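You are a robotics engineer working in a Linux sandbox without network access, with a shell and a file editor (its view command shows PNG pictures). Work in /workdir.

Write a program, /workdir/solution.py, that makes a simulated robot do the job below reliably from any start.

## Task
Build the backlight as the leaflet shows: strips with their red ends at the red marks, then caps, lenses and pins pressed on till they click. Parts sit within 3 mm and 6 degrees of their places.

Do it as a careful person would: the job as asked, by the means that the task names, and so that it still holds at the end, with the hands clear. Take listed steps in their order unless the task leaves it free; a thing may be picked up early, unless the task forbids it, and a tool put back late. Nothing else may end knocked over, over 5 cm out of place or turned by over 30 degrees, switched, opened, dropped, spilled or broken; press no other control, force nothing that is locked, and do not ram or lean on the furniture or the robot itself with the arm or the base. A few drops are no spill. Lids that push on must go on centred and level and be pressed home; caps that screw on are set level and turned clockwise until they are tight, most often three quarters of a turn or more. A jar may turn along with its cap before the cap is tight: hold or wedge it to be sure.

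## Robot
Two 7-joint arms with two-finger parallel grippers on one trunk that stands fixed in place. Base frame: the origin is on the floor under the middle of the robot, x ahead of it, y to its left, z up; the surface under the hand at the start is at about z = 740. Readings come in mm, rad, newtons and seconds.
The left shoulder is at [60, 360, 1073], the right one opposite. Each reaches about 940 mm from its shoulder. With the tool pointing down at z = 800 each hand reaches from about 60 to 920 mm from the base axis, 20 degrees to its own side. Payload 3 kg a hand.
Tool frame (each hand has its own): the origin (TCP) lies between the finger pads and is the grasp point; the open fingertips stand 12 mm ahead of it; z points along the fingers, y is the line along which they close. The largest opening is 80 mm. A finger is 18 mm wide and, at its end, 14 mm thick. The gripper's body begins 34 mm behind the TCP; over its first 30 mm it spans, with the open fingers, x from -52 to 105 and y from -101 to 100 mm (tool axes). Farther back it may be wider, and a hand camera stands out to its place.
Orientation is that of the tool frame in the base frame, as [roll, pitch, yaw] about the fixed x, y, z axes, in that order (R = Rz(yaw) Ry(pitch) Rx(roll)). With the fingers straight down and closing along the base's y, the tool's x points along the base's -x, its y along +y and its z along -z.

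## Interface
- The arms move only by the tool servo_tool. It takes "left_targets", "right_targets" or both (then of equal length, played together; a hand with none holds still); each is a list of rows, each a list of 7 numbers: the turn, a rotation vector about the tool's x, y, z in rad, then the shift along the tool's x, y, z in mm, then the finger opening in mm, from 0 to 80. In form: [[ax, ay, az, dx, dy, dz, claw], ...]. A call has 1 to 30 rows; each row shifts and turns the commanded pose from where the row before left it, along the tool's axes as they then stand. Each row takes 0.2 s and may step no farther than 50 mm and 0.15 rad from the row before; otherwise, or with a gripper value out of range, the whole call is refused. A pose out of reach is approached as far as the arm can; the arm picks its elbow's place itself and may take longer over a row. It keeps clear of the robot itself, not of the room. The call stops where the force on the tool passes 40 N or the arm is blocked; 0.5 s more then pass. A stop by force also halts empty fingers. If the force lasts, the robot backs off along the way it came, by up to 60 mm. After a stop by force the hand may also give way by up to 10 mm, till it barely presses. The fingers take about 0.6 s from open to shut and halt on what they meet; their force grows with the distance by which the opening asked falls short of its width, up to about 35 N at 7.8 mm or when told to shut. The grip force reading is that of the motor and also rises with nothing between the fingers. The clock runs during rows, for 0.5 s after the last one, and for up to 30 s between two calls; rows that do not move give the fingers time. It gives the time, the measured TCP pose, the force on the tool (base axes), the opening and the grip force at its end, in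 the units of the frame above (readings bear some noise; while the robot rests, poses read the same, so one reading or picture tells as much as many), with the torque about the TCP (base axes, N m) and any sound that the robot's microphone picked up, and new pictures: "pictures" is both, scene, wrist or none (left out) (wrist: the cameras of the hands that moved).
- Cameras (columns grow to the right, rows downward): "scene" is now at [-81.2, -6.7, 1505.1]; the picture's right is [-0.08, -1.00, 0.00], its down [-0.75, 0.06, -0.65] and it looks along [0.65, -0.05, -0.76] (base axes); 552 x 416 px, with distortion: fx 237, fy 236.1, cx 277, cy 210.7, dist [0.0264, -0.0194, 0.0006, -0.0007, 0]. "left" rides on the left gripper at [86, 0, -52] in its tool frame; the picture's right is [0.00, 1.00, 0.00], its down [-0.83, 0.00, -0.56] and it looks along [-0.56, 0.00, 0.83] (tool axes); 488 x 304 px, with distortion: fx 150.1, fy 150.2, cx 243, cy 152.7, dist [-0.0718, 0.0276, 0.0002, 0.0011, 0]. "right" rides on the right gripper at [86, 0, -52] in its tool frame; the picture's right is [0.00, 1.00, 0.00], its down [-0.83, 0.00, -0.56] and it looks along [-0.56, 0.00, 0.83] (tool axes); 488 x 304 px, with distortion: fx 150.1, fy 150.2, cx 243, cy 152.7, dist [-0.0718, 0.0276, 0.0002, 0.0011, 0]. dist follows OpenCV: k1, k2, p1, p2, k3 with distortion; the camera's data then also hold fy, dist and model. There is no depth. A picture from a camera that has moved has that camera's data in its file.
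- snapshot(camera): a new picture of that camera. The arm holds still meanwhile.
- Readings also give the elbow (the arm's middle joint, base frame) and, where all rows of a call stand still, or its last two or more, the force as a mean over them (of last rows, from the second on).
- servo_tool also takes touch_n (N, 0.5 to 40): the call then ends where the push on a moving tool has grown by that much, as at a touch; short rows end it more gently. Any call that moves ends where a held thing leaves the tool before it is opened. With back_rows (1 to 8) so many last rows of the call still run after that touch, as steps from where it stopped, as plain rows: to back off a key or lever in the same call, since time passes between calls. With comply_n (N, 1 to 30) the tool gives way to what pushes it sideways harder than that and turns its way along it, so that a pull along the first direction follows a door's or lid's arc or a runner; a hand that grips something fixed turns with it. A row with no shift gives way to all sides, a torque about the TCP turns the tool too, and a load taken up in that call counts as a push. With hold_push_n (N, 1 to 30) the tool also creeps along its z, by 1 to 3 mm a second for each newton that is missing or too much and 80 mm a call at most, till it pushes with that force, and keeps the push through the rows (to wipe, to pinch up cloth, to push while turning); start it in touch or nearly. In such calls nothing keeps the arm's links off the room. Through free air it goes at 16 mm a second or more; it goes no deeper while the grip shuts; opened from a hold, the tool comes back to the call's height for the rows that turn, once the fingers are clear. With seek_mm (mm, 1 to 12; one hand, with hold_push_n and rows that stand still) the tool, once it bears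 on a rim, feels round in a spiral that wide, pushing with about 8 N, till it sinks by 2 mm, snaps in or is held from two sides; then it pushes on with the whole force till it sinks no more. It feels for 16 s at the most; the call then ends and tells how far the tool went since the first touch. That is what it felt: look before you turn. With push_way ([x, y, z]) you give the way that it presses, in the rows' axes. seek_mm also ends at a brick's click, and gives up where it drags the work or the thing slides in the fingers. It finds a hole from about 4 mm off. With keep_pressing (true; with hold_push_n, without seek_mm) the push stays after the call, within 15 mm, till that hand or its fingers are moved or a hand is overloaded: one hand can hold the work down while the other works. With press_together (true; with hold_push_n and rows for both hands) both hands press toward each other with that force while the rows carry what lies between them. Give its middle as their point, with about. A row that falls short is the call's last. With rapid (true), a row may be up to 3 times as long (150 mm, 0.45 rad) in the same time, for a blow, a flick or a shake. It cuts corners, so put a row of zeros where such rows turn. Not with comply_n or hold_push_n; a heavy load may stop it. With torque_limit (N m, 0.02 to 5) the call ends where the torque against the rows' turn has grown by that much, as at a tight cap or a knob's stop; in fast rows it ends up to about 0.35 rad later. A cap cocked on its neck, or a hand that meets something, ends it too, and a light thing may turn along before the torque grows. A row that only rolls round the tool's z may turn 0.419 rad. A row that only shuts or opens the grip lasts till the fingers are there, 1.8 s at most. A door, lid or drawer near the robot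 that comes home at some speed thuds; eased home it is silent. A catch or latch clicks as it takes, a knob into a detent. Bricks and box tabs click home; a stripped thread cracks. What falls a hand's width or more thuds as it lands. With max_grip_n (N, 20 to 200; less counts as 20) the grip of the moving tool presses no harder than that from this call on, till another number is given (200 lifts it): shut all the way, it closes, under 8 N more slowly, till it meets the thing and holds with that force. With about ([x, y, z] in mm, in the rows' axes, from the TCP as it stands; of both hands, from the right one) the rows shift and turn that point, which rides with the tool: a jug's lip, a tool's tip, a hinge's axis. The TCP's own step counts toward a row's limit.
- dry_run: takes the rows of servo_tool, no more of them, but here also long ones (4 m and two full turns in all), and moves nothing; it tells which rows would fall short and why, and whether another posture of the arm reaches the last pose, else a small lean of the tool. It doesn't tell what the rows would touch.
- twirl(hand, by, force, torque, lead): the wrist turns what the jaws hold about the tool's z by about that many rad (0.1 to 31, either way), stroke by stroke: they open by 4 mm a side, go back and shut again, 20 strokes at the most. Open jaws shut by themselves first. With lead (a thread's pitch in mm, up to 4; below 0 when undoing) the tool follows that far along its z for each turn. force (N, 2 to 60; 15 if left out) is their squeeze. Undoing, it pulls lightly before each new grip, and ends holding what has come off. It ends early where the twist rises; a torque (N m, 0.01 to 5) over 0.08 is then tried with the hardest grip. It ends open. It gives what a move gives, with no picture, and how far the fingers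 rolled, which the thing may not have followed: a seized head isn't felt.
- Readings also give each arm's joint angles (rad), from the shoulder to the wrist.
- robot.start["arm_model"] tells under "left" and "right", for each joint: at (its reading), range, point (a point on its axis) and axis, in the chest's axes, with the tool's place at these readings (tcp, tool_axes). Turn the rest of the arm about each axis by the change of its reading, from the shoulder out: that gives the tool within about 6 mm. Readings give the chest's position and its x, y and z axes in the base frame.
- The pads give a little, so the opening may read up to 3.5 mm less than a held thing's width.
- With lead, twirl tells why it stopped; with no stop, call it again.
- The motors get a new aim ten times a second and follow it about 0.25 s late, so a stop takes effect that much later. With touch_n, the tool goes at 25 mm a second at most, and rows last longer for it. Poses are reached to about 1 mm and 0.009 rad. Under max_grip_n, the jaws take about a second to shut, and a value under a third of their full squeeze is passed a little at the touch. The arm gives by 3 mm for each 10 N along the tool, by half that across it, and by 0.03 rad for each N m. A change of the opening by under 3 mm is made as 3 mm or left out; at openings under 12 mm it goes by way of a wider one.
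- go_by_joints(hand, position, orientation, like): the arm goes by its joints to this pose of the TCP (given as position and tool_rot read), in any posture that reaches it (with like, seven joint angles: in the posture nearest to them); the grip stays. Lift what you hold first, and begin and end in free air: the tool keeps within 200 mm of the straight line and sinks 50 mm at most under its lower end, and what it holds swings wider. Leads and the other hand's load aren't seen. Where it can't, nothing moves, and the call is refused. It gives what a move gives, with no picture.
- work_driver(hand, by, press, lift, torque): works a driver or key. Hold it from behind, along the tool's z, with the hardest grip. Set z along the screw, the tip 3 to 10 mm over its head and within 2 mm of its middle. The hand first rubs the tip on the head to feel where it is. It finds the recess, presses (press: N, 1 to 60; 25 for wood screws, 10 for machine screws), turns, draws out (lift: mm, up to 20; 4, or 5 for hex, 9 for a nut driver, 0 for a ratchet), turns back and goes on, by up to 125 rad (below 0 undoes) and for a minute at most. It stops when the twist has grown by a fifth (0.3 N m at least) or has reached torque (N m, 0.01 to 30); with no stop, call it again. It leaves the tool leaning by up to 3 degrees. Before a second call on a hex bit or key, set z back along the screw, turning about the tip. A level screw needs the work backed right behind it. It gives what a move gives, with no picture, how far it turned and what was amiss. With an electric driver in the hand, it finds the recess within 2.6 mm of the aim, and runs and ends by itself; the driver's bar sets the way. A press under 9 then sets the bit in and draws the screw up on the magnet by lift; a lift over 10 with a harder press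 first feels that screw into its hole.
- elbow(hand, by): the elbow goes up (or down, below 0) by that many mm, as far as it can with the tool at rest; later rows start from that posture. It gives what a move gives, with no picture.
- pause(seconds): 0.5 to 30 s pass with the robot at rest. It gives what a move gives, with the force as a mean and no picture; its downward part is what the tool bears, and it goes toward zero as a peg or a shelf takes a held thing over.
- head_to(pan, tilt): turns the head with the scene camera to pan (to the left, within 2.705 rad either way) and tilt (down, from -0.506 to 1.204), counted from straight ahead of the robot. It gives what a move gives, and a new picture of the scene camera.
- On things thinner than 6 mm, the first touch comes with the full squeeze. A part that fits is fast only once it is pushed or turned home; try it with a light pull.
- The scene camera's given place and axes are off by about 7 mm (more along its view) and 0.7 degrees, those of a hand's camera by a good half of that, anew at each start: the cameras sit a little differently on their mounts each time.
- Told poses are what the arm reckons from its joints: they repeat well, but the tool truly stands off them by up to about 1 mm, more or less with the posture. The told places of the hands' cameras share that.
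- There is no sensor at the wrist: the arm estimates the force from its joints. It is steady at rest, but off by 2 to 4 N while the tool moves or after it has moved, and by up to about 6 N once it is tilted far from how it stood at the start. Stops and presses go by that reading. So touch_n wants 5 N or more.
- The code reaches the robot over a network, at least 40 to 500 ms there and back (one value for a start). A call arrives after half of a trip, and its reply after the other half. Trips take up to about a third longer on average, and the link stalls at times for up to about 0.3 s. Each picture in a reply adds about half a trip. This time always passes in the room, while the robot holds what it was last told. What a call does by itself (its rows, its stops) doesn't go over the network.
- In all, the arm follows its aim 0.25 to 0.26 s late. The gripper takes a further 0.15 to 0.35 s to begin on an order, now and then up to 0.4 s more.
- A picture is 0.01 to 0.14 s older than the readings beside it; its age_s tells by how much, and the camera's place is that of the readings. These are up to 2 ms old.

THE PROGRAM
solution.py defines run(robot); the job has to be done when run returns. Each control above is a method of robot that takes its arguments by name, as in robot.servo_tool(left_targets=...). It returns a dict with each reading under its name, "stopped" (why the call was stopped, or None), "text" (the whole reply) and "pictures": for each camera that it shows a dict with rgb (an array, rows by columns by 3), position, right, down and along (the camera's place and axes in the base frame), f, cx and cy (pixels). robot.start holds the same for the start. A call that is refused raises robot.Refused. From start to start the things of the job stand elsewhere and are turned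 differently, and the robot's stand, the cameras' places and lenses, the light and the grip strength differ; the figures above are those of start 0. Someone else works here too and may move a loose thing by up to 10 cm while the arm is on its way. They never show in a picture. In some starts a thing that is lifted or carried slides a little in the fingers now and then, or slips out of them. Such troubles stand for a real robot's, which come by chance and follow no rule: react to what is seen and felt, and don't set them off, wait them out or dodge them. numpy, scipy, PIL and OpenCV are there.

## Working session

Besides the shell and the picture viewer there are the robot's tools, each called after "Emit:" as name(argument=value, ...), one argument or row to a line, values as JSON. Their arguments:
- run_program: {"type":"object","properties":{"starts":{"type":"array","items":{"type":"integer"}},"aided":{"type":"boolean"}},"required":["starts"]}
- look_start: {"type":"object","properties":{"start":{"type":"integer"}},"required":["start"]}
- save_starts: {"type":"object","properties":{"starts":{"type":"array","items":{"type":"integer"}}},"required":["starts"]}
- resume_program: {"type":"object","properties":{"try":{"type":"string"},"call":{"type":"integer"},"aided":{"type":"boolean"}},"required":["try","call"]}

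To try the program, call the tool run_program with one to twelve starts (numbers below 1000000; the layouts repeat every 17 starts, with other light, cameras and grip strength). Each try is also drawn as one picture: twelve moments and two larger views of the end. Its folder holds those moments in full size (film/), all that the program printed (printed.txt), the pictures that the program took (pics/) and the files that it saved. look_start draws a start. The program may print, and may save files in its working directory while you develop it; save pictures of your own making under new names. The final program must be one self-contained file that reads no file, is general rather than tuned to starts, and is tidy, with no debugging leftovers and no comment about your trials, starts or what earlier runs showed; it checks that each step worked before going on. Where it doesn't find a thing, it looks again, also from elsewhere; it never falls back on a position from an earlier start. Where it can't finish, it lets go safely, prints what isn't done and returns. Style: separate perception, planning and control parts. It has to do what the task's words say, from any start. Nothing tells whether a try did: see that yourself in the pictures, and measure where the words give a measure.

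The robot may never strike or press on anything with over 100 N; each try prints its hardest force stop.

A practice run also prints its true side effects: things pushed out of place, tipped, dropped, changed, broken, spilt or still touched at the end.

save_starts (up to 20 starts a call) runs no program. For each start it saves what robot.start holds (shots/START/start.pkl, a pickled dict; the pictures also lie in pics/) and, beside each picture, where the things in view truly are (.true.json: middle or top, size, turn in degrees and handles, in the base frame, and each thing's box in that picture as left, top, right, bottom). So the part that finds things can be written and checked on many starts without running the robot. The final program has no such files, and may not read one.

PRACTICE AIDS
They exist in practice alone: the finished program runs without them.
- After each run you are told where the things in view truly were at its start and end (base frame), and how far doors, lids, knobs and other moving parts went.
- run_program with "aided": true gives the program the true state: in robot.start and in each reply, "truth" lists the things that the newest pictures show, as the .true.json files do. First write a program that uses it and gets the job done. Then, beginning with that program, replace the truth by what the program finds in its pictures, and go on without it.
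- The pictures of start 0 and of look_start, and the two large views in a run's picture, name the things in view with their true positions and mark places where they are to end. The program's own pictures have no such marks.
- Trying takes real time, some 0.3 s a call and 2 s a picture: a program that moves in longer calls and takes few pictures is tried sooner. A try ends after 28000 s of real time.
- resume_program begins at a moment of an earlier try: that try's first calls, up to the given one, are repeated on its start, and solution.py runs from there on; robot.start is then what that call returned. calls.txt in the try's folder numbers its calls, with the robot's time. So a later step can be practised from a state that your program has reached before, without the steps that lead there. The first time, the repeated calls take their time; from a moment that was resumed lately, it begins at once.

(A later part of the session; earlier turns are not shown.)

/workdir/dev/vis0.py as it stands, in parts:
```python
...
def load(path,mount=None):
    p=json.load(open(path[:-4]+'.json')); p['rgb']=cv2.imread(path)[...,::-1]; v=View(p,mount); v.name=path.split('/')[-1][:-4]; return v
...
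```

Emit:
run_program(
  starts=[153,154,155,156,157,158,159,160,161,162,163,164],
)

```text
start 153: the program ran to its end; ended at 940 s after 412 calls; force stops 0; side effects: none; picture: runs/029_start153/film.png
truly, at the start (base frame, mm): backlight chassis middle [563.0, -34.0, 750.0], turned 17.0 degrees; diode strip middle [673.0, -222.0, 762.0], turned 0.0 degrees; diode strip middle [673.0, -272.0, 762.0], turned 0.0 degrees; diode strip middle [673.0, -322.0, 762.0], turned 0.0 degrees; retaining cap middle [707.0, -400.0, 757.0], turned -1.0 degrees; retaining cap middle [614.0, -530.0, 745.0], turned -27.0 degrees; retaining cap middle [496.0, -370.0, 745.0], turned 28.0 degrees; retaining cap middle [562.0, -460.0, 745.0], turned -83.0 degrees; diode lens middle [690.0, 357.0, 744.0], turned -50.0 degrees; diode lens middle [791.0, 376.0, 744.0], turned -75.0 degrees; diode lens middle [805.0, 232.0, 744.0], turned 5.0 degrees; diode lens middle [746.0, 380.0, 744.0], turned 30.0 degrees; diode lens middle [701.0, 270.0, 756.0], turned -90.0 degrees; diode lens middle [701.0, 228.0, 756.0], turned -90.0 degrees; diode lens middle [535.0, 255.0, 744.0], turned 78.0 degrees; diode lens middle [655.0, 270.0, 756.0], turned -90.0 degrees
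truly, at the end (base frame, mm): backlight chassis middle [568.0, -35.0, 750.0], turned 17.0 degrees; diode strip middle [550.0, 22.0, 755.0], turned 17.0 degrees; diode strip middle [568.0, -35.0, 755.0], turned 17.0 degrees; diode strip middle [586.0, -93.0, 755.0], turned 17.0 degrees; retaining cap middle [697.0, 4.0, 759.0], turned -139.0 degrees; retaining cap middle [473.0, -127.0, 759.0], turned 74.0 degrees; retaining cap middle [680.0, 62.0, 759.0], turned -30.0 degrees; retaining cap middle [455.0, -70.0, 759.0], turned 64.0 degrees; retaining cap middle [438.0, -12.0, 759.0], turned 42.0 degrees; diode lens middle [509.0, -116.0, 757.0], turned 131.0 degrees; diode lens middle [474.0, -1.0, 757.0], turned -136.0 degrees; diode lens middle [550.0, 22.0, 757.0], turned -23.0 degrees; diode lens middle [491.0, -59.0, 757.0], turned 0.0 degrees; diode lens middle [662.0, -69.0, 757.0], turned -134.0 degrees; diode lens middle [568.0, -35.0, 757.0], turned -90.0 degrees; diode lens middle [586.0, -93.0, 757.0], turned 77.0 degrees
The backlight is built.

start 154: the program ran to its end; ended at 1028 s after 436 calls; force stops 0; side effects: none; picture: runs/029_start154/film.png
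truly, at the start (base frame, mm): backlight chassis middle [501.0, -53.0, 750.0], turned 11.0 degrees; diode strip middle [673.0, -222.0, 762.0], turned 0.0 degrees; diode strip middle [673.0, -272.0, 762.0], turned 0.0 degrees; diode strip middle [673.0, -322.0, 762.0], turned 0.0 degrees; retaining cap middle [739.0, -506.0, 745.0], turned -44.0 degrees; retaining cap middle [676.0, -381.0, 757.0], turned -91.0 degrees; retaining cap middle [551.0, -495.0, 745.0], turned 125.0 degrees; retaining cap middle [499.0, -395.0, 745.0], turned -49.0 degrees; retaining cap middle [593.0, -547.0, 745.0], turned -174.0 degrees; diode lens middle [815.0, 360.0, 744.0], turned -74.0 degrees; diode lens middle [756.0, 177.0, 756.0], turned -124.0 degrees; diode lens middle [658.0, 426.0, 744.0], turned -85.0 degrees; diode lens middle [718.0, 203.0, 756.0], turned -124.0 degrees; diode lens middle [696.0, 130.0, 749.0], turned 142.0 degrees; diode lens middle [704.0, 263.0, 756.0], turned -124.0 degrees; diode lens middle [680.0, 228.0, 756.0], turned -124.0 degrees
truly, at the end (base frame, mm): backlight chassis middle [499.0, -50.0, 750.0], turned 11.0 degrees; diode strip middle [487.0, 8.0, 755.0], turned 12.0 degrees; diode strip middle [499.0, -51.0, 755.0], turned 11.0 degrees; diode strip middle [510.0, -110.0, 755.0], turned 11.0 degrees; retaining cap middle [643.0, -82.0, 759.0], turned 103.0 degrees; retaining cap middle [395.0, -133.0, 759.0], turned 61.0 degrees; retaining cap middle [619.0, 35.0, 759.0], turned -81.0 degrees; retaining cap middle [371.0, -15.0, 759.0], turned 168.0 degrees; retaining cap middle [631.0, -24.0, 759.0], turned -51.0 degrees; retaining cap middle [383.0, -74.0, 759.0], turned -53.0 degrees; diode lens middle [487.0, 8.0, 757.0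], turned -134.0 degrees; diode lens middle [510.0, -110.0, 757.0], turned 161.0 degrees; diode lens middle [421.0, -66.0, 757.0], turned 157.0 degrees; diode lens middle [432.0, -125.0, 757.0], turned -101.0 degrees; diode lens middle [565.0, 24.0, 757.0], turned -122.0 degrees; diode lens middle [409.0, -8.0, 757.0], turned 154.0 degrees
Trying again: the right hand lost its load.
Trying again: no loose pin is in sight.
The backlight is built.

start 155: the program ran to its end; ended at 1038 s after 357 calls; force stops 0; side effects: none; picture: runs/029_start155/film.png
truly, at the start (base frame, mm): backlight chassis middle [694.0, -14.0, 750.0], turned 89.0 degrees; diode strip middle [673.0, -222.0, 762.0], turned 0.0 degrees; diode strip middle [673.0, -272.0, 762.0], turned 0.0 degrees; diode strip middle [673.0, -322.0, 762.0], turned 0.0 degrees; retaining cap middle [663.0, -364.0, 757.0], turned 111.0 degrees; retaining cap middle [681.0, -462.0, 745.0], turned 157.0 degrees; retaining cap middle [622.0, -399.0, 757.0], turned -72.0 degrees; diode lens middle [819.0, 251.0, 744.0], turned 179.0 degrees; diode lens middle [812.0, 190.0, 744.0], turned 23.0 degrees; diode lens middle [770.0, 187.0, 744.0], turned -18.0 degrees; diode lens middle [701.0, 312.0, 756.0], turned -90.0 degrees; diode lens middle [733.0, 276.0, 756.0], turned 81.0 degrees; diode lens middle [701.0, 228.0, 756.0], turned -90.0 degrees; diode lens middle [689.0, 358.0, 744.0], turned 71.0 degrees; diode lens middle [655.0, 270.0, 756.0], turned -90.0 degrees; diode lens middle [655.0, 228.0, 756.0], turned -90.0 degrees
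truly, at the end (base frame, mm): backlight chassis middle [694.0, -13.0, 750.0], turned 88.0 degrees; diode strip middle [633.0, -11.0, 755.0], turned 88.0 degrees; diode strip middle [693.0, -13.0, 755.0], turned 88.0 degrees; diode strip middle [753.0, -15.0, 755.0], turned 88.0 degrees; retaining cap middle [630.0, -129.0, 759.0], turned -65.0 degrees; retaining cap middle [638.0, 124.0, 759.0], turned 114.0 degrees; retaining cap middle [698.0, 122.0, 759.0], turned -19.0 degrees; diode lens middle [819.0, 251.0, 744.0], turned 179.0 degrees; diode lens middle [812.0, 190.0, 744.0], turned 23.0 degrees; diode lens middle [770.0, 187.0, 744.0], turned -18.0 degrees; diode lens middle [701.0, 312.0, 756.0], turned -90.0 degrees; diode lens middle [733.0, 276.0, 756.0], turned 81.0 degrees; diode lens middle [701.0, 228.0, 756.0], turned -90.0 degrees; diode lens middle [689.0, 358.0, 744.0], turned 71.0 degrees; diode lens middle [655.0, 270.0, 756.0], turned -90.0 degrees; diode lens middle [655.0, 228.0, 756.0], turned -90.0 degrees
Trying again: a cap is not where it was.
Trying again: no loose cap is in sight.
Trying again: a cap can't be taken.
Trying again: a cap can't be taken.
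Trying again: a cap can't be taken.
Trying again: a cap can't be taken.
Trying again: a cap can't be taken.
Trying again: a cap can't be taken.
Trying again: a cap can't be taken.
Trying again: a cap can't be taken.
Trying again: a cap can't be taken.
Trying again: a cap can't be taken.
Trying again: a cap can't be taken.
Not done: cap at (135, -60), lens at (-80, -60), lens at (0, -60), lens at (80, -60), lens at (-80, 0), lens at (0, 0), lens at (80, 0), lens at (-80, 60), lens at (0, 60), lens at (80, 60), pin at (-40, 30), pin at (40, -30)

start 156: the program ran to its end; ended at 1522 s after 542 calls; force stops 2, the hardest at 40 N; side effects: none; picture: runs/029_start156/film.png
truly, at the start (base frame, mm): backlight chassis middle [607.0, 89.0, 750.0], turned -87.0 degrees; diode strip middle [673.0, -122.0, 762.0], turned 0.0 degrees; diode strip middle [673.0, -172.0, 762.0], turned 0.0 degrees; diode strip middle [673.0, -222.0, 762.0], turned 0.0 degrees; retaining cap middle [612.0, -320.0, 757.0], turned 69.0 degrees; retaining cap middle [570.0, -339.0, 757.0], turned 123.0 degrees; retaining cap middle [523.0, -375.0, 745.0], turned 45.0 degrees; diode lens middle [800.0, 455.0, 744.0], turned 155.0 degrees; diode lens middle [747.0, 370.0, 756.0], turned -90.0 degrees; diode lens middle [691.0, 461.0, 744.0], turned 90.0 degrees; diode lens middle [701.0, 370.0, 756.0], turned -90.0 degrees; diode lens middle [701.0, 328.0, 756.0], turned -90.0 degrees; diode lens middle [522.0, 376.0, 744.0], turned 33.0 degrees; diode lens middle [642.0, 376.0, 756.0], turned 31.0 degrees; diode lens middle [672.0, 276.0, 744.0], turned -15.0 degrees; support pin middle [458.0, 338.0, 746.0], turned 155.0 degrees
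truly, at the end (base frame, mm): backlight chassis middle [612.0, 88.0, 750.0], turned -87.0 degrees; diode strip middle [552.0, 84.0, 755.0], turned -87.0 degrees; diode strip middle [612.0, 88.0, 755.0], turned -87.0 degrees; diode strip middle [672.0, 91.0, 755.0], turned -86.0 degrees; retaining cap middle [604.0, 206.0, 759.0], turned 141.0 degrees; retaining cap middle [664.0, 209.0, 759.0], turned -44.0 degrees; retaining cap middle [560.0, -50.0, 759.0], turned 56.0 degrees; retaining cap middle [620.0, -47.0, 759.0], turned 101.0 degrees; retaining cap middle [680.0, -43.0, 759.0], turned 50.0 degrees; retaining cap middle [545.0, 202.0, 759.0], turned 66.0 degrees; diode lens middle [607.0, 168.0, 757.0], turned 126.0 degrees; diode lens middle [617.0, 8.0, 757.0], turned 150.0 degrees; diode lens middle [557.0, 4.0, 757.0], turned -1.0 degrees; diode lens middle [547.0, 164.0, 757.0], turned 111.0 degrees; diode lens middle [612.0, 88.0, 757.0], turned -89.0 degrees; diode lens middle [667.0, 171.0, 757.0], turned -89.0 degrees
Trying again: the right hand lost its load.
Trying again: the left hand lost its load.
Trying again: the left hand lost its load.
The backlight is built.

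start 157: the program ran to its end; ended at 1465 s after 604 calls; force stops 2, the hardest at 42 N; side effects: none; picture: runs/029_start157/film.png
truly, at the start (base frame, mm): backlight chassis middle [641.0, -55.0, 750.0], turned -96.0 degrees; diode strip middle [759.0, -277.0, 762.0], turned -3.0 degrees; diode strip middle [756.0, -326.0, 762.0], turned -3.0 degrees; diode strip middle [754.0, -376.0, 762.0], turned -3.0 degrees; retaining cap middle [710.0, -454.0, 757.0], turned -90.0 degrees; retaining cap middle [648.0, -458.0, 757.0], turned -77.0 degrees; retaining cap middle [598.0, -505.0, 745.0], turned -82.0 degrees; diode lens middle [845.0, 276.0, 744.0], turned -173.0 degrees; diode lens middle [849.0, 229.0, 744.0], turned 32.0 degrees; diode lens middle [803.0, 15.0, 744.0], turned -84.0 degrees; diode lens middle [731.0, 262.0, 756.0], turned 22.0 degrees; diode lens middle [751.0, 220.0, 756.0], turned -90.0 degrees; diode lens middle [751.0, 178.0, 756.0], turned -90.0 degrees; diode lens middle [655.0, 342.0, 744.0], turned 80.0 degrees; diode lens middle [705.0, 220.0, 756.0], turned -90.0 degrees; diode lens middle [688.0, 181.0, 756.0], turned 127.0 degrees
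truly, at the end (base frame, mm): backlight chassis middle [642.0, -54.0, 750.0], turned -96.0 degrees; diode strip middle [583.0, -48.0, 755.0], turned -96.0 degrees; diode strip middle [643.0, -55.0, 755.0], turned -96.0 degrees; diode strip middle [702.0, -61.0, 755.0], turned -96.0 degrees; retaining cap middle [569.0, -182.0, 759.0], turned -73.0 degrees; retaining cap middle [714.0, 57.0, 759.0], turned 159.0 degrees; retaining cap middle [595.0, 69.0, 759.0], turned -89.0 degrees; retaining cap middle [628.0, -188.0, 759.0], turned -22.0 degrees; retaining cap middle [655.0, 63.0, 759.0], turned -76.0 degrees; retaining cap middle [688.0, -195.0, 759.0], turned 145.0 degrees; diode lens middle [634.0, -134.0, 757.0], turned 82.0 degrees; diode lens middle [694.0, -140.0, 757.0], turned -66.0 degrees; diode lens middle [702.0, -61.0, 757.0], turned -84.0 degrees; diode lens middle [583.0, -48.0, 757.0], turned -143.0 degrees; diode lens middle [591.0, 32.0, 757.0], turned -89.0 degrees; diode lens middle [651.0, 25.0, 757.0], turned -89.0 degrees
Trying again: the left hand lost its load.
Trying again: the lens did not click.
Trying again: the left hand lost its load.
Trying again: no loose lens is in sight.
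Trying again: the right hand lost its load.
The backlight is built.

start 158: the program ran to its end; ended at 1135 s after 433 calls; force stops 0; side effects: none; picture: runs/029_start158/film.png
truly, at the start (base frame, mm): backlight chassis middle [614.0, -8.0, 750.0], turned -93.0 degrees; diode strip middle [731.0, -236.0, 762.0], turned 0.0 degrees; diode strip middle [731.0, -286.0, 762.0], turned 0.0 degrees; diode strip middle [731.0, -336.0, 762.0], turned 0.0 degrees; retaining cap middle [557.0, -383.0, 757.0], turned -162.0 degrees; retaining cap middle [786.0, -482.0, 745.0], turned 99.0 degrees; retaining cap middle [494.0, -384.0, 757.0], turned -96.0 degrees; retaining cap middle [613.0, -514.0, 745.0], turned -142.0 degrees; diode lens middle [804.0, 295.0, 744.0], turned -111.0 degrees; diode lens middle [742.0, 299.0, 756.0], turned -91.0 degrees; diode lens middle [758.0, 23.0, 744.0], turned -90.0 degrees; diode lens middle [697.0, 342.0, 756.0], turned -91.0 degrees; diode lens middle [696.0, 300.0, 756.0], turned -91.0 degrees; diode lens middle [683.0, 238.0, 756.0], turned 58.0 degrees; diode lens middle [651.0, 343.0, 756.0], turned -91.0 degrees; diode lens middle [650.0, 301.0, 756.0], turned -91.0 degrees
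truly, at the end (base frame, mm): backlight chassis middle [614.0, -10.0, 750.0], turned -93.0 degrees; diode strip middle [614.0, -10.0, 755.0], turned -93.0 degrees; diode strip middle [555.0, -6.0, 755.0], turned -93.0 degrees; diode strip middle [674.0, -14.0, 755.0], turned -94.0 degrees; retaining cap middle [681.0, 104.0, 759.0], turned 173.0 degrees; retaining cap middle [606.0, -145.0, 759.0], turned 121.0 degrees; retaining cap middle [621.0, 108.0, 759.0], turned -164.0 degrees; retaining cap middle [561.0, 112.0, 759.0], turned 81.0 degrees; retaining cap middle [546.0, -141.0, 759.0], turned -49.0 degrees; retaining cap middle [666.0, -148.0, 759.0], turned 84.0 degrees; diode lens middle [555.0, -6.0, 757.0], turned -112.0 degrees; diode lens middle [610.0, -90.0, 757.0], turned 121.0 degrees; diode lens middle [674.0, -14.0, 757.0], turned -90.0 degrees; diode lens middle [559.0, 74.0, 757.0], turned 163.0 degrees; diode lens middle [669.0, -93.0, 757.0], turned -151.0 degrees; diode lens middle [679.0, 66.0, 757.0], turned 58.0 degrees
Trying again: the right hand lost its load.
Trying again: the right hand lost its load.
The backlight is built.

start 159: the program ran to its end; ended at 1397 s after 557 calls; force stops 2, the hardest at 40 N; side effects: none; picture: runs/029_start159/film.png
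truly, at the start (base frame, mm): backlight chassis middle [570.0, -6.0, 750.0], turned -28.0 degrees; diode strip middle [661.0, -217.0, 762.0], turned 2.0 degrees; diode strip middle [663.0, -267.0, 762.0], turned 2.0 degrees; diode strip middle [664.0, -317.0, 762.0], turned 2.0 degrees; retaining cap middle [681.0, -411.0, 757.0], turned 95.0 degrees; retaining cap middle [641.0, -386.0, 757.0], turned -81.0 degrees; retaining cap middle [773.0, -410.0, 745.0], turned -158.0 degrees; retaining cap middle [555.0, -381.0, 745.0], turned -51.0 degrees; retaining cap middle [509.0, -473.0, 745.0], turned 121.0 degrees; diode lens middle [893.0, 262.0, 744.0], turned 24.0 degrees; diode lens middle [796.0, 302.0, 744.0], turned -43.0 degrees; diode lens middle [815.0, 237.0, 744.0], turned -47.0 degrees; diode lens middle [799.0, 369.0, 744.0], turned 139.0 degrees; diode lens middle [701.0, 270.0, 756.0], turned -90.0 degrees; diode lens middle [701.0, 228.0, 756.0], turned -90.0 degrees; diode lens middle [622.0, 404.0, 744.0], turned 61.0 degrees
truly, at the end (base frame, mm): backlight chassis middle [571.0, -8.0, 750.0], turned -28.0 degrees; diode strip middle [600.0, 44.0, 755.0], turned -28.0 degrees; diode strip middle [571.0, -9.0, 755.0], turned -28.0 degrees; diode strip middle [543.0, -61.0, 755.0], turned -28.0 degrees; retaining cap middle [690.0, -72.0, 759.0], turned 61.0 degrees; retaining cap middle [439.0, -5.0, 759.0], turned -80.0 degrees; retaining cap middle [719.0, -20.0, 759.0], turned -159.0 degrees; retaining cap middle [662.0, -125.0, 759.0], turned 83.0 degrees; retaining cap middle [496.0, 101.0, 759.0], turned -37.0 degrees; retaining cap middle [467.0, 48.0, 759.0], turned -72.0 degrees; diode lens middle [501.0, 29.0, 757.0], turned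 -136.0 degrees; diode lens middle [613.0, -99.0, 757.0], turned 6.0 degrees; diode lens middle [543.0, -61.0, 757.0], turned 180.0 degrees; diode lens middle [530.0, 82.0, 757.0], turned 33.0 degrees; diode lens middle [670.0, 6.0, 757.0], turned -89.0 degrees; diode lens middle [642.0, -47.0, 757.0], turned -135.0 degrees
Trying again: the right hand lost its load.
The backlight is built.

start 160: the program ran to its end; ended at 951 s after 453 calls; force stops 2, the hardest at 40 N; side effects: none; picture: runs/029_start160/film.png
truly, at the start (base frame, mm): backlight chassis middle [532.0, -157.0, 750.0], turned 174.0 degrees; diode strip middle [720.0, -326.0, 762.0], turned -1.0 degrees; diode strip middle [719.0, -376.0, 762.0], turned -1.0 degrees; diode strip middle [718.0, -426.0, 762.0], turned -1.0 degrees; retaining cap middle [776.0, -504.0, 745.0], turned 76.0 degrees; retaining cap middle [672.0, -480.0, 757.0], turned -92.0 degrees; retaining cap middle [531.0, -484.0, 745.0], turned -86.0 degrees; retaining cap middle [527.0, -570.0, 745.0], turned -66.0 degrees; diode lens middle [819.0, 230.0, 744.0], turned 129.0 degrees; diode lens middle [734.0, 216.0, 756.0], turned 18.0 degrees; diode lens middle [748.0, 15.0, 744.0], turned -62.0 degrees; diode lens middle [681.0, 293.0, 744.0], turned -52.0 degrees; diode lens middle [692.0, 196.0, 756.0], turned -92.0 degrees; diode lens middle [691.0, 154.0, 756.0], turned -92.0 degrees; diode lens middle [666.0, 247.0, 756.0], turned -168.0 degrees; diode lens middle [640.0, 210.0, 756.0], turned 156.0 degrees
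truly, at the end (base frame, mm): backlight chassis middle [535.0, -159.0, 750.0], turned 174.0 degrees; diode strip middle [541.0, -99.0, 755.0], turned 174.0 degrees; diode strip middle [535.0, -159.0, 755.0], turned 174.0 degrees; diode strip middle [528.0, -219.0, 755.0], turned 174.0 degrees; retaining cap middle [407.0, -85.0, 759.0], turned -14.0 degrees; retaining cap middle [401.0, -145.0, 759.0], turned 4.0 degrees; retaining cap middle [659.0, -112.0, 759.0], turned -104.0 degrees; retaining cap middle [394.0, -204.0, 759.0], turned -113.0 degrees; retaining cap middle [652.0, -171.0, 759.0], turned -161.0 degrees; retaining cap middle [646.0, -231.0, 759.0], turned -86.0 degrees; diode lens middle [608.0, -227.0, 757.0], turned 143.0 degrees; diode lens middle [462.0, -91.0, 757.0], turned 3.0 degrees; diode lens middle [621.0, -108.0, 757.0], turned -166.0 degrees; diode lens middle [528.0, -219.0, 757.0], turned -45.0 degrees; diode lens middle [535.0, -159.0, 757.0], turned -107.0 degrees; diode lens middle [614.0, -167.0, 757.0], turned -107.0 degrees
Trying again: no loose cap is in sight.
The backlight is built.

start 161: the program ran to its end; ended at 1065 s after 479 calls; force stops 2, the hardest at 40 N; side effects: none; picture: runs/029_start161/film.png
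truly, at the start (base frame, mm): backlight chassis middle [620.0, 20.0, 750.0], turned 8.0 degrees; diode strip middle [576.0, -161.0, 762.0], turned 4.0 degrees; diode strip middle [579.0, -211.0, 762.0], turned 4.0 degrees; diode strip middle [582.0, -261.0, 762.0], turned 4.0 degrees; retaining cap middle [718.0, -337.0, 745.0], turned 169.0 degrees; retaining cap middle [586.0, -403.0, 757.0], turned 148.0 degrees; retaining cap middle [558.0, -333.0, 757.0], turned -123.0 degrees; retaining cap middle [533.0, -484.0, 745.0], turned -155.0 degrees; diode lens middle [644.0, 436.0, 744.0], turned -24.0 degrees; diode lens middle [766.0, 267.0, 756.0], turned -87.0 degrees; diode lens middle [768.0, 225.0, 756.0], turned -87.0 degrees; diode lens middle [717.0, 306.0, 756.0], turned -87.0 degrees; diode lens middle [720.0, 264.0, 756.0], turned -87.0 degrees; diode lens middle [722.0, 222.0, 756.0], turned -87.0 degrees; diode lens middle [690.0, 399.0, 744.0], turned -40.0 degrees; diode lens middle [674.0, 261.0, 756.0], turned -87.0 degrees
truly, at the end (base frame, mm): backlight chassis middle [622.0, 18.0, 750.0], turned 9.0 degrees; diode strip middle [612.0, 78.0, 755.0], turned 9.0 degrees; diode strip middle [622.0, 18.0, 755.0], turned 9.0 degrees; diode strip middle [631.0, -41.0, 755.0], turned 9.0 degrees; retaining cap middle [496.0, 59.0, 759.0], turned -85.0 degrees; retaining cap middle [755.0, 40.0, 759.0], turned 170.0 degrees; retaining cap middle [505.0, -1.0, 759.0], turned -93.0 degrees; retaining cap middle [765.0, -19.0, 759.0], turned 28.0 degrees; retaining cap middle [515.0, -60.0, 759.0], turned -63.0 degrees; retaining cap middle [745.0, 99.0, 759.0], turned 69.0 degrees; diode lens middle [543.0, 5.0, 757.0], turned -68.0 degrees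; diode lens middle [631.0, -41.0, 757.0], turned -161.0 degrees; diode lens middle [701.0, 31.0, 757.0], turned -119.0 degrees; diode lens middle [710.0, -28.0, 757.0], turned -133.0 degrees; diode lens middle [622.0, 18.0, 757.0], turned -87.0 degrees; diode lens middle [612.0, 78.0, 757.0], turned -87.0 degrees
Trying again: a strip is not where it was.
The backlight is built.

start 162: the program ran to its end; ended at 798 s after 452 calls; force stops 2, the hardest at 46 N; side effects: none; picture: runs/029_start162/film.png
truly, at the start (base frame, mm): backlight chassis middle [608.0, -80.0, 750.0], turned 2.0 degrees; diode strip middle [552.0, -246.0, 762.0], turned 3.0 degrees; diode strip middle [555.0, -296.0, 762.0], turned 3.0 degrees; diode strip middle [557.0, -346.0, 762.0], turned 3.0 degrees; retaining cap middle [729.0, -563.0, 745.0], turned 30.0 degrees; retaining cap middle [748.0, -409.0, 757.0], turned -118.0 degrees; retaining cap middle [514.0, -433.0, 745.0], turned -12.0 degrees; retaining cap middle [537.0, -476.0, 745.0], turned 26.0 degrees; diode lens middle [764.0, 347.0, 744.0], turned -152.0 degrees; diode lens middle [747.0, 220.0, 756.0], turned -90.0 degrees; diode lens middle [737.0, 110.0, 744.0], turned -56.0 degrees; diode lens middle [701.0, 262.0, 756.0], turned -90.0 degrees; diode lens middle [701.0, 220.0, 756.0], turned -90.0 degrees; diode lens middle [723.0, 163.0, 756.0], turned -121.0 degrees; diode lens middle [655.0, 220.0, 756.0], turned -90.0 degrees; diode lens middle [572.0, 77.0, 744.0], turned -107.0 degrees
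truly, at the end (base frame, mm): backlight chassis middle [608.0, -77.0, 750.0], turned 4.0 degrees; diode strip middle [603.0, -17.0, 755.0], turned 5.0 degrees; diode strip middle [608.0, -77.0, 755.0], turned 4.0 degrees; diode strip middle [613.0, -137.0, 755.0], turned 5.0 degrees; retaining cap middle [738.0, -7.0, 759.0], turned 36.0 degrees; retaining cap middle [495.0, -146.0, 759.0], turned 116.0 degrees; retaining cap middle [742.0, -66.0, 759.0], turned -144.0 degrees; retaining cap middle [490.0, -86.0, 759.0], turned 28.0 degrees; retaining cap middle [747.0, -126.0, 759.0], turned -28.0 degrees; retaining cap middle [485.0, -26.0, 759.0], turned 42.0 degrees; diode lens middle [692.0, -131.0, 757.0], turned -77.0 degrees; diode lens middle [533.0, -143.0, 757.0], turned -90.0 degrees; diode lens middle [683.0, -11.0, 757.0], turned -56.0 degrees; diode lens middle [523.0, -24.0, 757.0], turned -166.0 degrees; diode lens middle [613.0, -137.0, 757.0], turned -150.0 degrees; diode lens middle [603.0, -17.0, 757.0], turned -136.0 degrees
The backlight is built.

start 163: the program ran to its end; ended at 836 s after 415 calls; force stops 1, the hardest at 40 N; side effects: none; picture: runs/029_start163/film.png
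truly, at the start (base frame, mm): backlight chassis middle [654.0, 39.0, 750.0], turned -27.0 degrees; diode strip middle [694.0, -176.0, 762.0], turned -1.0 degrees; diode strip middle [693.0, -226.0, 762.0], turned -1.0 degrees; diode strip middle [691.0, -276.0, 762.0], turned -1.0 degrees; retaining cap middle [694.0, -368.0, 745.0], turned 104.0 degrees; retaining cap middle [708.0, -432.0, 745.0], turned -139.0 degrees; diode lens middle [639.0, 487.0, 744.0], turned 137.0 degrees; diode lens middle [759.0, 346.0, 756.0], turned 160.0 degrees; diode lens middle [775.0, 272.0, 756.0], turned -89.0 degrees; diode lens middle [747.0, 473.0, 744.0], turned 90.0 degrees; diode lens middle [728.0, 313.0, 756.0], turned -89.0 degrees; diode lens middle [729.0, 271.0, 756.0], turned -89.0 degrees; diode lens middle [664.0, 400.0, 744.0], turned -175.0 degrees; diode lens middle [633.0, 343.0, 756.0], turned 168.0 degrees; diode lens middle [683.0, 271.0, 756.0], turned -89.0 degrees; support pin middle [659.0, 438.0, 746.0], turned 110.0 degrees
truly, at the end (base frame, mm): backlight chassis middle [653.0, 37.0, 750.0], turned -26.0 degrees; diode strip middle [680.0, 91.0, 755.0], turned -26.0 degrees; diode strip middle [653.0, 37.0, 755.0], turned -26.0 degrees; diode strip middle [627.0, -16.0, 755.0], turned -26.0 degrees; retaining cap middle [774.0, -23.0, 759.0], turned -82.0 degrees; retaining cap middle [747.0, -76.0, 759.0], turned 106.0 degrees; retaining cap middle [521.0, 36.0, 759.0], turned -52.0 degrees; retaining cap middle [574.0, 144.0, 759.0], turned 108.0 degrees; retaining cap middle [547.0, 90.0, 759.0], turned 144.0 degrees; retaining cap middle [801.0, 31.0, 759.0], turned 114.0 degrees; diode lens middle [581.0, 72.0, 757.0], turned 45.0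 degrees; diode lens middle [698.0, -52.0, 757.0], turned 160.0 degrees; diode lens middle [653.0, 37.0, 757.0], turned -164.0 degrees; diode lens middle [555.0, 19.0, 757.0], turned 15.0 degrees; diode lens middle [725.0, 1.0, 757.0], turned -150.0 degrees; diode lens middle [751.0, 55.0, 757.0], turned -99.0 degrees
The backlight is built.

start 164: the program ran to its end; ended at 1361 s after 524 calls; force stops 1, the hardest at 40 N; side effects: none; picture: runs/029_start164/film.png
truly, at the start (base frame, mm): backlight chassis middle [636.0, -151.0, 750.0], turned 173.0 degrees; diode strip middle [662.0, -314.0, 762.0], turned 3.0 degrees; diode strip middle [665.0, -364.0, 762.0], turned 3.0 degrees; diode strip middle [667.0, -414.0, 762.0], turned 3.0 degrees; retaining cap middle [711.0, -580.0, 745.0], turned 1.0 degrees; retaining cap middle [770.0, -489.0, 745.0], turned -142.0 degrees; retaining cap middle [706.0, -610.0, 745.0], turned 16.0 degrees; retaining cap middle [549.0, -490.0, 745.0], turned 25.0 degrees; retaining cap middle [542.0, -597.0, 745.0], turned -127.0 degrees; diode lens middle [815.0, 257.0, 756.0], turned -100.0 degrees; diode lens middle [805.0, 218.0, 756.0], turned -79.0 degrees; diode lens middle [714.0, 93.0, 744.0], turned -90.0 degrees; diode lens middle [752.0, 251.0, 756.0], turned -79.0 degrees; diode lens middle [757.0, 160.0, 756.0], turned -133.0 degrees; diode lens middle [762.0, 11.0, 744.0], turned -23.0 degrees; diode lens middle [707.0, 242.0, 756.0], turned -79.0 degrees
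truly, at the end (base frame, mm): backlight chassis middle [638.0, -144.0, 750.0], turned 173.0 degrees; diode strip middle [645.0, -84.0, 755.0], turned 173.0 degrees; diode strip middle [638.0, -144.0, 755.0], turned 173.0 degrees; diode strip middle [631.0, -204.0, 755.0], turned 173.0 degrees; retaining cap middle [511.0, -69.0, 759.0], turned 16.0 degrees; retaining cap middle [748.0, -218.0, 759.0], turned -105.0 degrees; retaining cap middle [755.0, -158.0, 759.0], turned 142.0 degrees; retaining cap middle [496.0, -188.0, 759.0], turned 117.0 degrees; retaining cap middle [762.0, -99.0, 759.0], turned -46.0 degrees; retaining cap middle [503.0, -128.0, 759.0], turned -71.0 degrees; diode lens middle [710.0, -213.0, 757.0], turned -129.0 degrees; diode lens middle [631.0, -204.0, 757.0], turned 174.0 degrees; diode lens middle [566.0, -75.0, 757.0], turned 178.0 degrees; diode lens middle [717.0, -154.0, 757.0], turned -18.0 degrees; diode lens middle [559.0, -135.0, 757.0], turned 3.0 degrees; diode lens middle [638.0, -144.0, 757.0], turned -27.0 degrees
Trying again: the right hand lost its load.
Trying again: the left hand lost its load.
Trying again: the right hand lost its load.
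The backlight is built.
```

View /workdir/runs/029_start155/film.png

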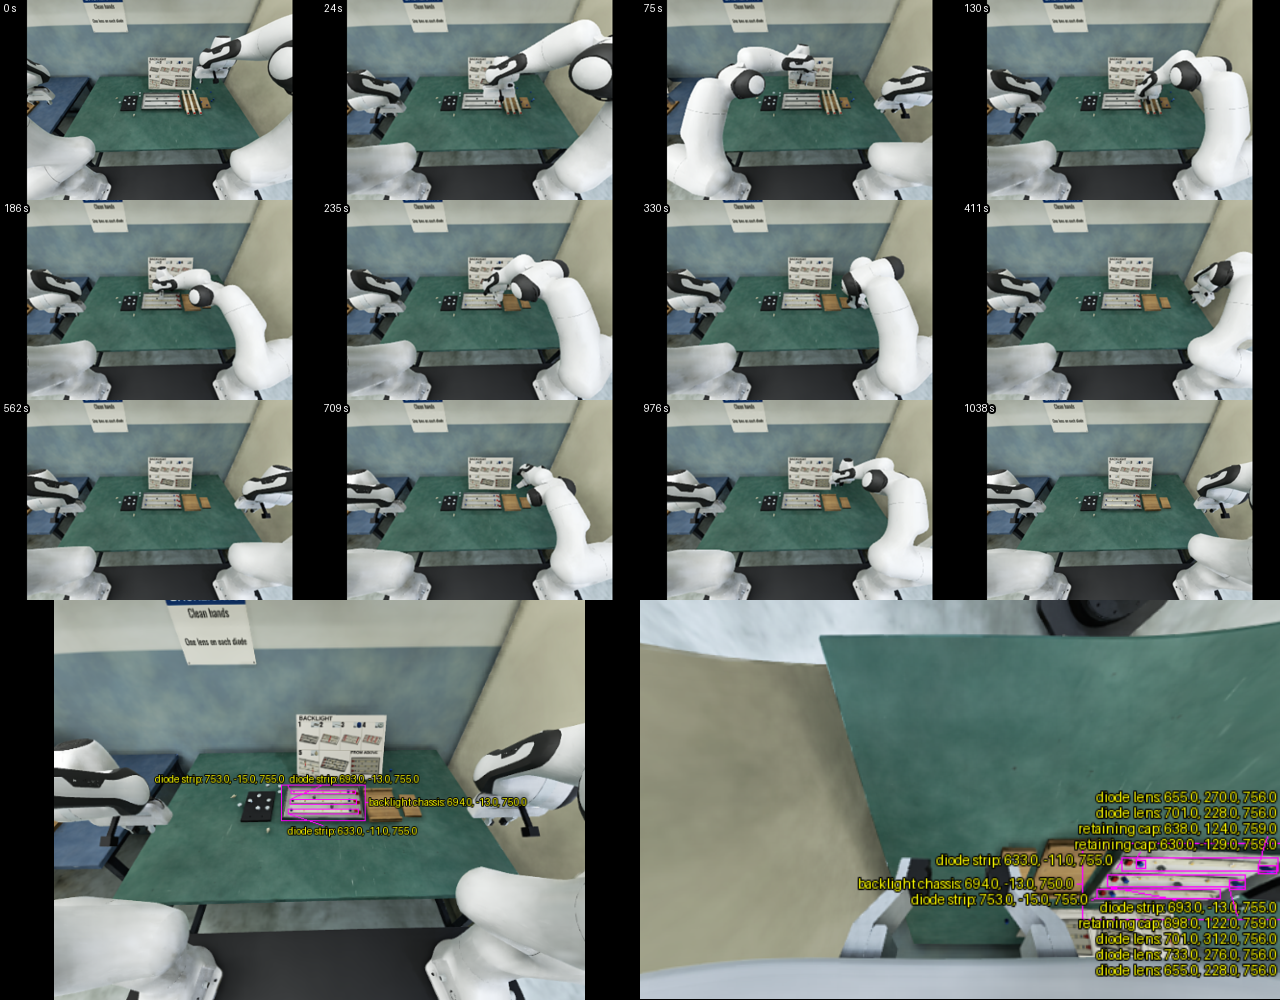

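```bash
cd /workdir; ls runs/029_start155/pics/*.png | xargs -n1 basename | tr '\n' ' ' | sed 's/.png//g; s/_right/R/g; s/_left/L/g'; echo; wc -l runs/029_start155/calls.txt
```

```text
000L 000R 000_scene 002L 004L 005L 007L 009R 011R 012R 014R 020R 021R 023R 024R 026R 029L 032L 033L 034L 036L 037L 041R 045R 046R 052R 053R 057R 059R 064R 066R 070R 071R 077R 078R 079R 080R 084R 098R 100R 103R 121R 124R 128L 130L 131L 133L 135L 136L 138R 139R 141R 142R 143R 145R 149R 155R 156R 159R 173R 174R 179R 195R 196R 197R 200R 207R 208R 212R 214R 230L 231L 232L 233L 235R 236R 238R 239R 240R 245L 246L 247L 248L 250R 251R 252R 254R 255R 262L 263L 264L 265L 267R 268R 269R 270R 271R 278L 279L 280L 281L 283R 284R 285R 287R 288R 294L 296L 297L 298L 300R 301R 303R 304R 305R 306R 311L 312L 313L 314L 316R 318R 319R 320R 321R 326L 327L 328L 329L 331R 332R 333R 334R 335R 340L 341L 342L 343L 345R 346R 347R 348R 349R 357L 358L 359L 360L 364R 366R 367R 368R 369R 372R 378L 379L 380L 381L 383R 384R 386R 387R 388R 389R 394L 395L 396L 397L 399R 400R 401R 402R 403R 
357 runs/029_start155/calls.txt
```

```bash
cd /workdir; python3 - <<'E'
import cv2,json,numpy as np
P='/workdir/runs/029_start155/pics/'
ims=[]
for n in ('020_right','200_right','207_right','208_right','212_right','214_right','235_right','250_right','403_right'):
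    im=cv2.imread(P+n+'.png'); j=json.load(open(P+n+'.json'))
    cv2.putText(im,n+' '+str(np.round(j['position']).astype(int)),(3,14),0,.5,(0,255,255),1); ims.append(im)
cv2.imwrite('v/a.png',np.vstack([np.hstack(ims[i:i+3]) for i in (0,3,6)]))
E
```

```text
(no output)
```

View /workdir/v/a.png

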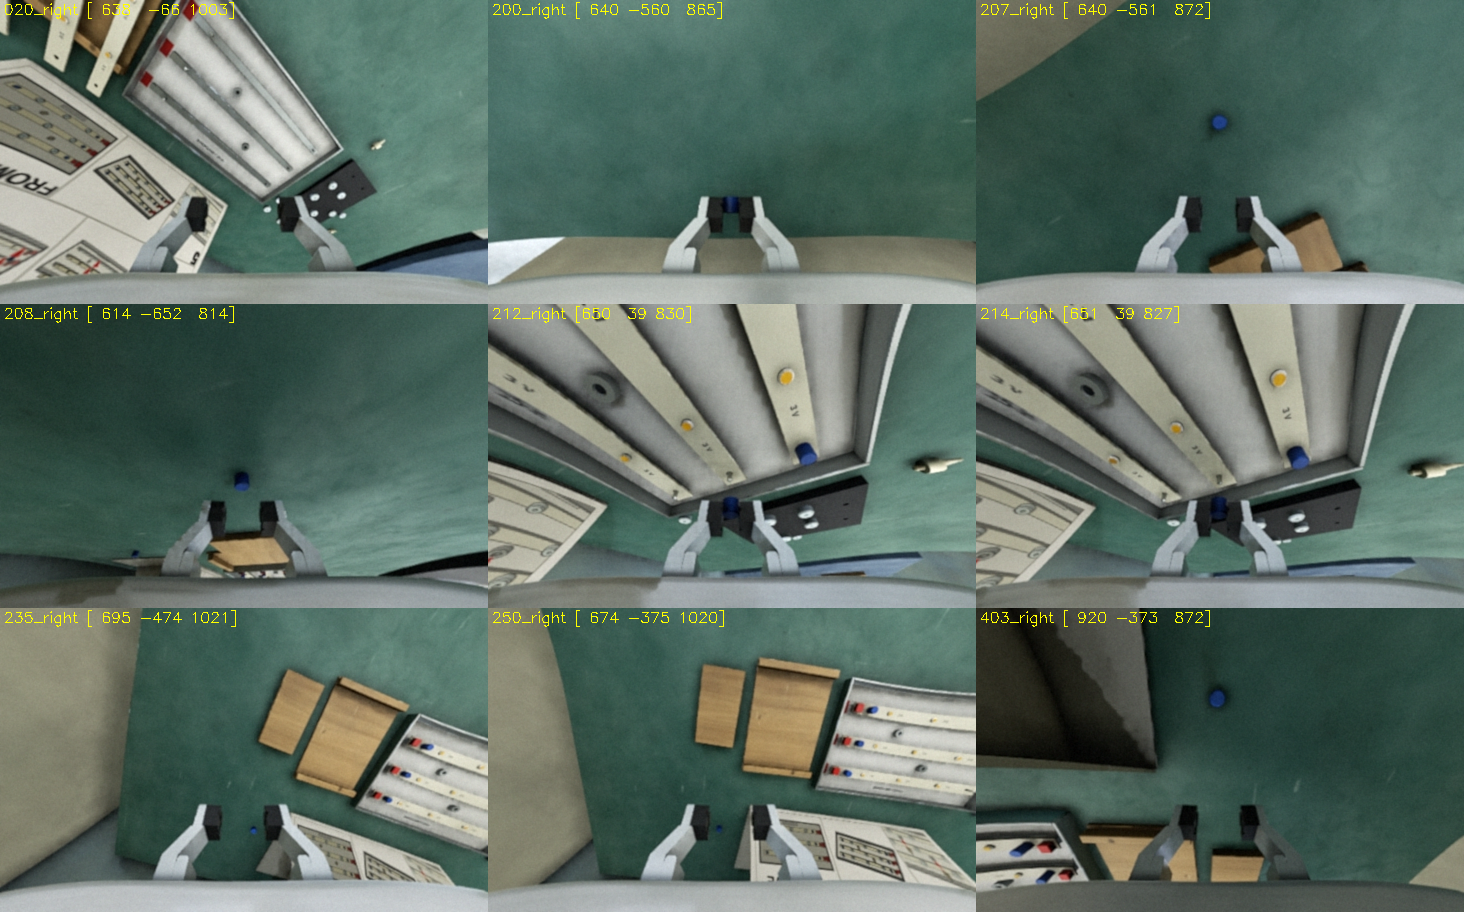

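```bash
cd /workdir; python3 - <<'E'
import cv2,json,numpy as np
P='/workdir/runs/029_start155/pics/'
ims=[]
for n in ('009_right','077_right','078_right','079_right','080_right','100_right','103_right','124_right','138_right'):
    im=cv2.imread(P+n+'.png'); j=json.load(open(P+n+'.json'))
    cv2.putText(im,n+' '+str(np.round(j['position']).astype(int)),(3,14),0,.5,(0,255,255),1); ims.append(im)
cv2.imwrite('v/a.png',np.vstack([np.hstack(ims[i:i+3]) for i in (0,3,6)]))
E
grep INSPECT runs/020_start53/detail.txt runs/021_start70/detail.txt | grep "cap\[" | cut -c1-110; cat src/c1_reach.py
```

```text
runs/020_start53/detail.txt:[57|198.3] INSPECT right cap[ 662.6 -364.2  757.8] t0 y0 q0.96 T cap d[ 0.4  0.2 -
runs/020_start53/detail.txt:[72|225.0] INSPECT right cap[ 621.2 -399.7  757.8] t0 y0 q0.98 T cap d[ 0.8  0.7 -
runs/020_start53/detail.txt:[91|257.7] INSPECT right cap[ 866.7 -377.7  745.8] t0 y0 q0.98 T cap d[ 1.3  0.7 -
runs/020_start53/detail.txt:[112|296.4] INSPECT right cap[ 680.8 -461.6  745.8] t180 y0 q0.96 T cap d[ 0.2 -0.
runs/020_start53/detail.txt:[122|319.2] INSPECT right cap[ 703.3 -487.8  745.8] t0 y0 q0.96 T cap d[ 0.7 -0.2 
runs/020_start53/detail.txt:[141|352.6] INSPECT right cap[ 804.5 -494.5  745.8] t0 y0 q0.97 T cap d[ 0.5  0.5 
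runs/020_start53/detail.txt:[162|386.1] INSPECT right cap[ 638.9 -558.3  746.2] t90 y-89 q0.95 T cap d[ 1.1  0
runs/020_start53/detail.txt:[172|413.5] INSPECT right cap[ 638.9 -559.7  745.8] t0 y0 q0.97 T cap d[ 0.1  0.7 
runs/021_start70/detail.txt:[59|186.3] INSPECT right cap[ 661.7 -364.2  757.7] t0 y0 q0.96 T cap d[ 1.3  0.2 -
runs/021_start70/detail.txt:[75|211.7] INSPECT right cap[ 620.6 -399.6  757.7] t0 y0 q0.98 T cap d[ 1.4  0.6 -
runs/021_start70/detail.txt:[106|256.0] INSPECT right cap[ 866.2 -377.6  745.7] t0 y0 q0.97 T cap d[ 1.8  0.6 
runs/021_start70/detail.txt:[139|306.3] INSPECT right cap[ 702.5 -487.9  745.7] t0 y0 q0.97 T cap d[ 1.5 -0.1 
runs/021_start70/detail.txt:[156|335.6] INSPECT right cap[ 804.2 -494.2  745.7] t0 y0 q0.97 T cap d[ 0.8  0.2 
runs/021_start70/detail.txt:[172|361.3] INSPECT right cap[ 680.1 -461.9  745.7] t180 y0 q0.97 T cap d[ 0.9 -0.
runs/021_start70/detail.txt:[184|390.0] INSPECT right cap[ 679.2 -554.8  745.8] t90 y-116 q0.92 T cap d[ 1.8 -
runs/021_start70/detail.txt:[194|411.6] INSPECT right cap[ 681.9 -558.2  745.7] t0 y0 q0.99 T cap d[ 1.1  0.2 


# =============================================================================
# Planning
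# =============================================================================

class Reach:
    """An arm's kinematics with the elbow up, as far as planning needs them."""

    UPPER_ARM, FOREARM, FOREARM_KINK = 326.6, 392.8, 12.1 * DEG
    WRIST_TO_TCP, WRIST_OFFSET = 207.0, 88.0
    SPAN = (270.0, 711.0)
    ROLL = (-3.45, 1.88)

    def __init__(self, start, side):
        self.mirror = 1 if side == "left" else -1
        self.shoulder = vec(*start["chest position"]) + start["arm_model"][side]["point"][0]

    def outward(self, point):
        return bearing(point - self.shoulder)

    def swivel(self, tool, elbow):
        """How far the elbow has swung away from its highest place."""
        arm = unit(tool.origin - self.WRIST_TO_TCP * tool.axis - self.shoulder)
        aside = unit(np.cross(UP, arm))
        return abs(np.arctan2((elbow - self.shoulder) @ aside, (elbow - self.shoulder) @ np.cross(arm, aside)))

    def wound(self, point, yaw):
        """The winding of a yaw that the wrist can have at that point."""
        middle = self.outward(point) + self.mirror * sum(self.ROLL) / 2
        return middle + wrap(yaw - middle)

    def within(self, pose, farthest, nearest=0.0):
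        """The pose moved toward the shoulder or away from it until it lies between those radii."""
        radius = apart(pose.position, self.shoulder)
        return pose.moved((np.clip(radius, nearest, farthest) - radius) * heading(self.outward(pose.position)))

    def strain(self, pose, slack=0.0):
        """0 for an easy pose, rising toward the arm's limits, and infinite beyond them.

        The limits keep a margin, which a slack of 1 uses up.
        """
        tool = pose.frame
        flange = tool.origin - self.WRIST_TO_TCP * tool.axis - self.shoulder
        forearm = unit(flange)
        for _ in range(4):
            offset = unit(forearm - (forearm @ tool.axis) * tool.axis)
            wrist = flange - self.WRIST_OFFSET * offset
            span = np.linalg.norm(wrist)
            sag = np.arccos(np.clip((self.FOREARM ** 2 + span ** 2 - self.UPPER_ARM ** 2)
                                    / (2 * self.FOREARM * span), -1, 1))
            pitch = np.arcsin(wrist[2] / span) - sag - self.FOREARM_KINK
            forearm = np.cos(pitch) * heading(bearing(wrist)) + np.sin(pitch) * UP
        bend = np.arccos(forearm @ tool.axis)
        twist = abs(wrap(np.arctan2(offset @ np.cross(UP, heading(bearing(wrist))), offset @ heading(bearing(wrist)))))
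        winding = pose.yaw - bearing(wrist)
        roll = self.mirror * (winding + wrap(bearing(-offset @ tool.axes) - winding))
        if not (self.SPAN[0] - 10 * slack < span < self.SPAN[1] + 7 * slack
                and self.ROLL[0] - 0.15 * slack < roll < self.ROLL[1] + 0.15 * slack
                and bend > (12 - 4 * slack) * DEG and twist < (82 + 6 * slack) * DEG):
            return np.inf
        return (max(0, span - 670) / 40) ** 2 + max(0, 30 * DEG - bend) / (10 * DEG) + max(0, twist - 1.0) / 0.3
```

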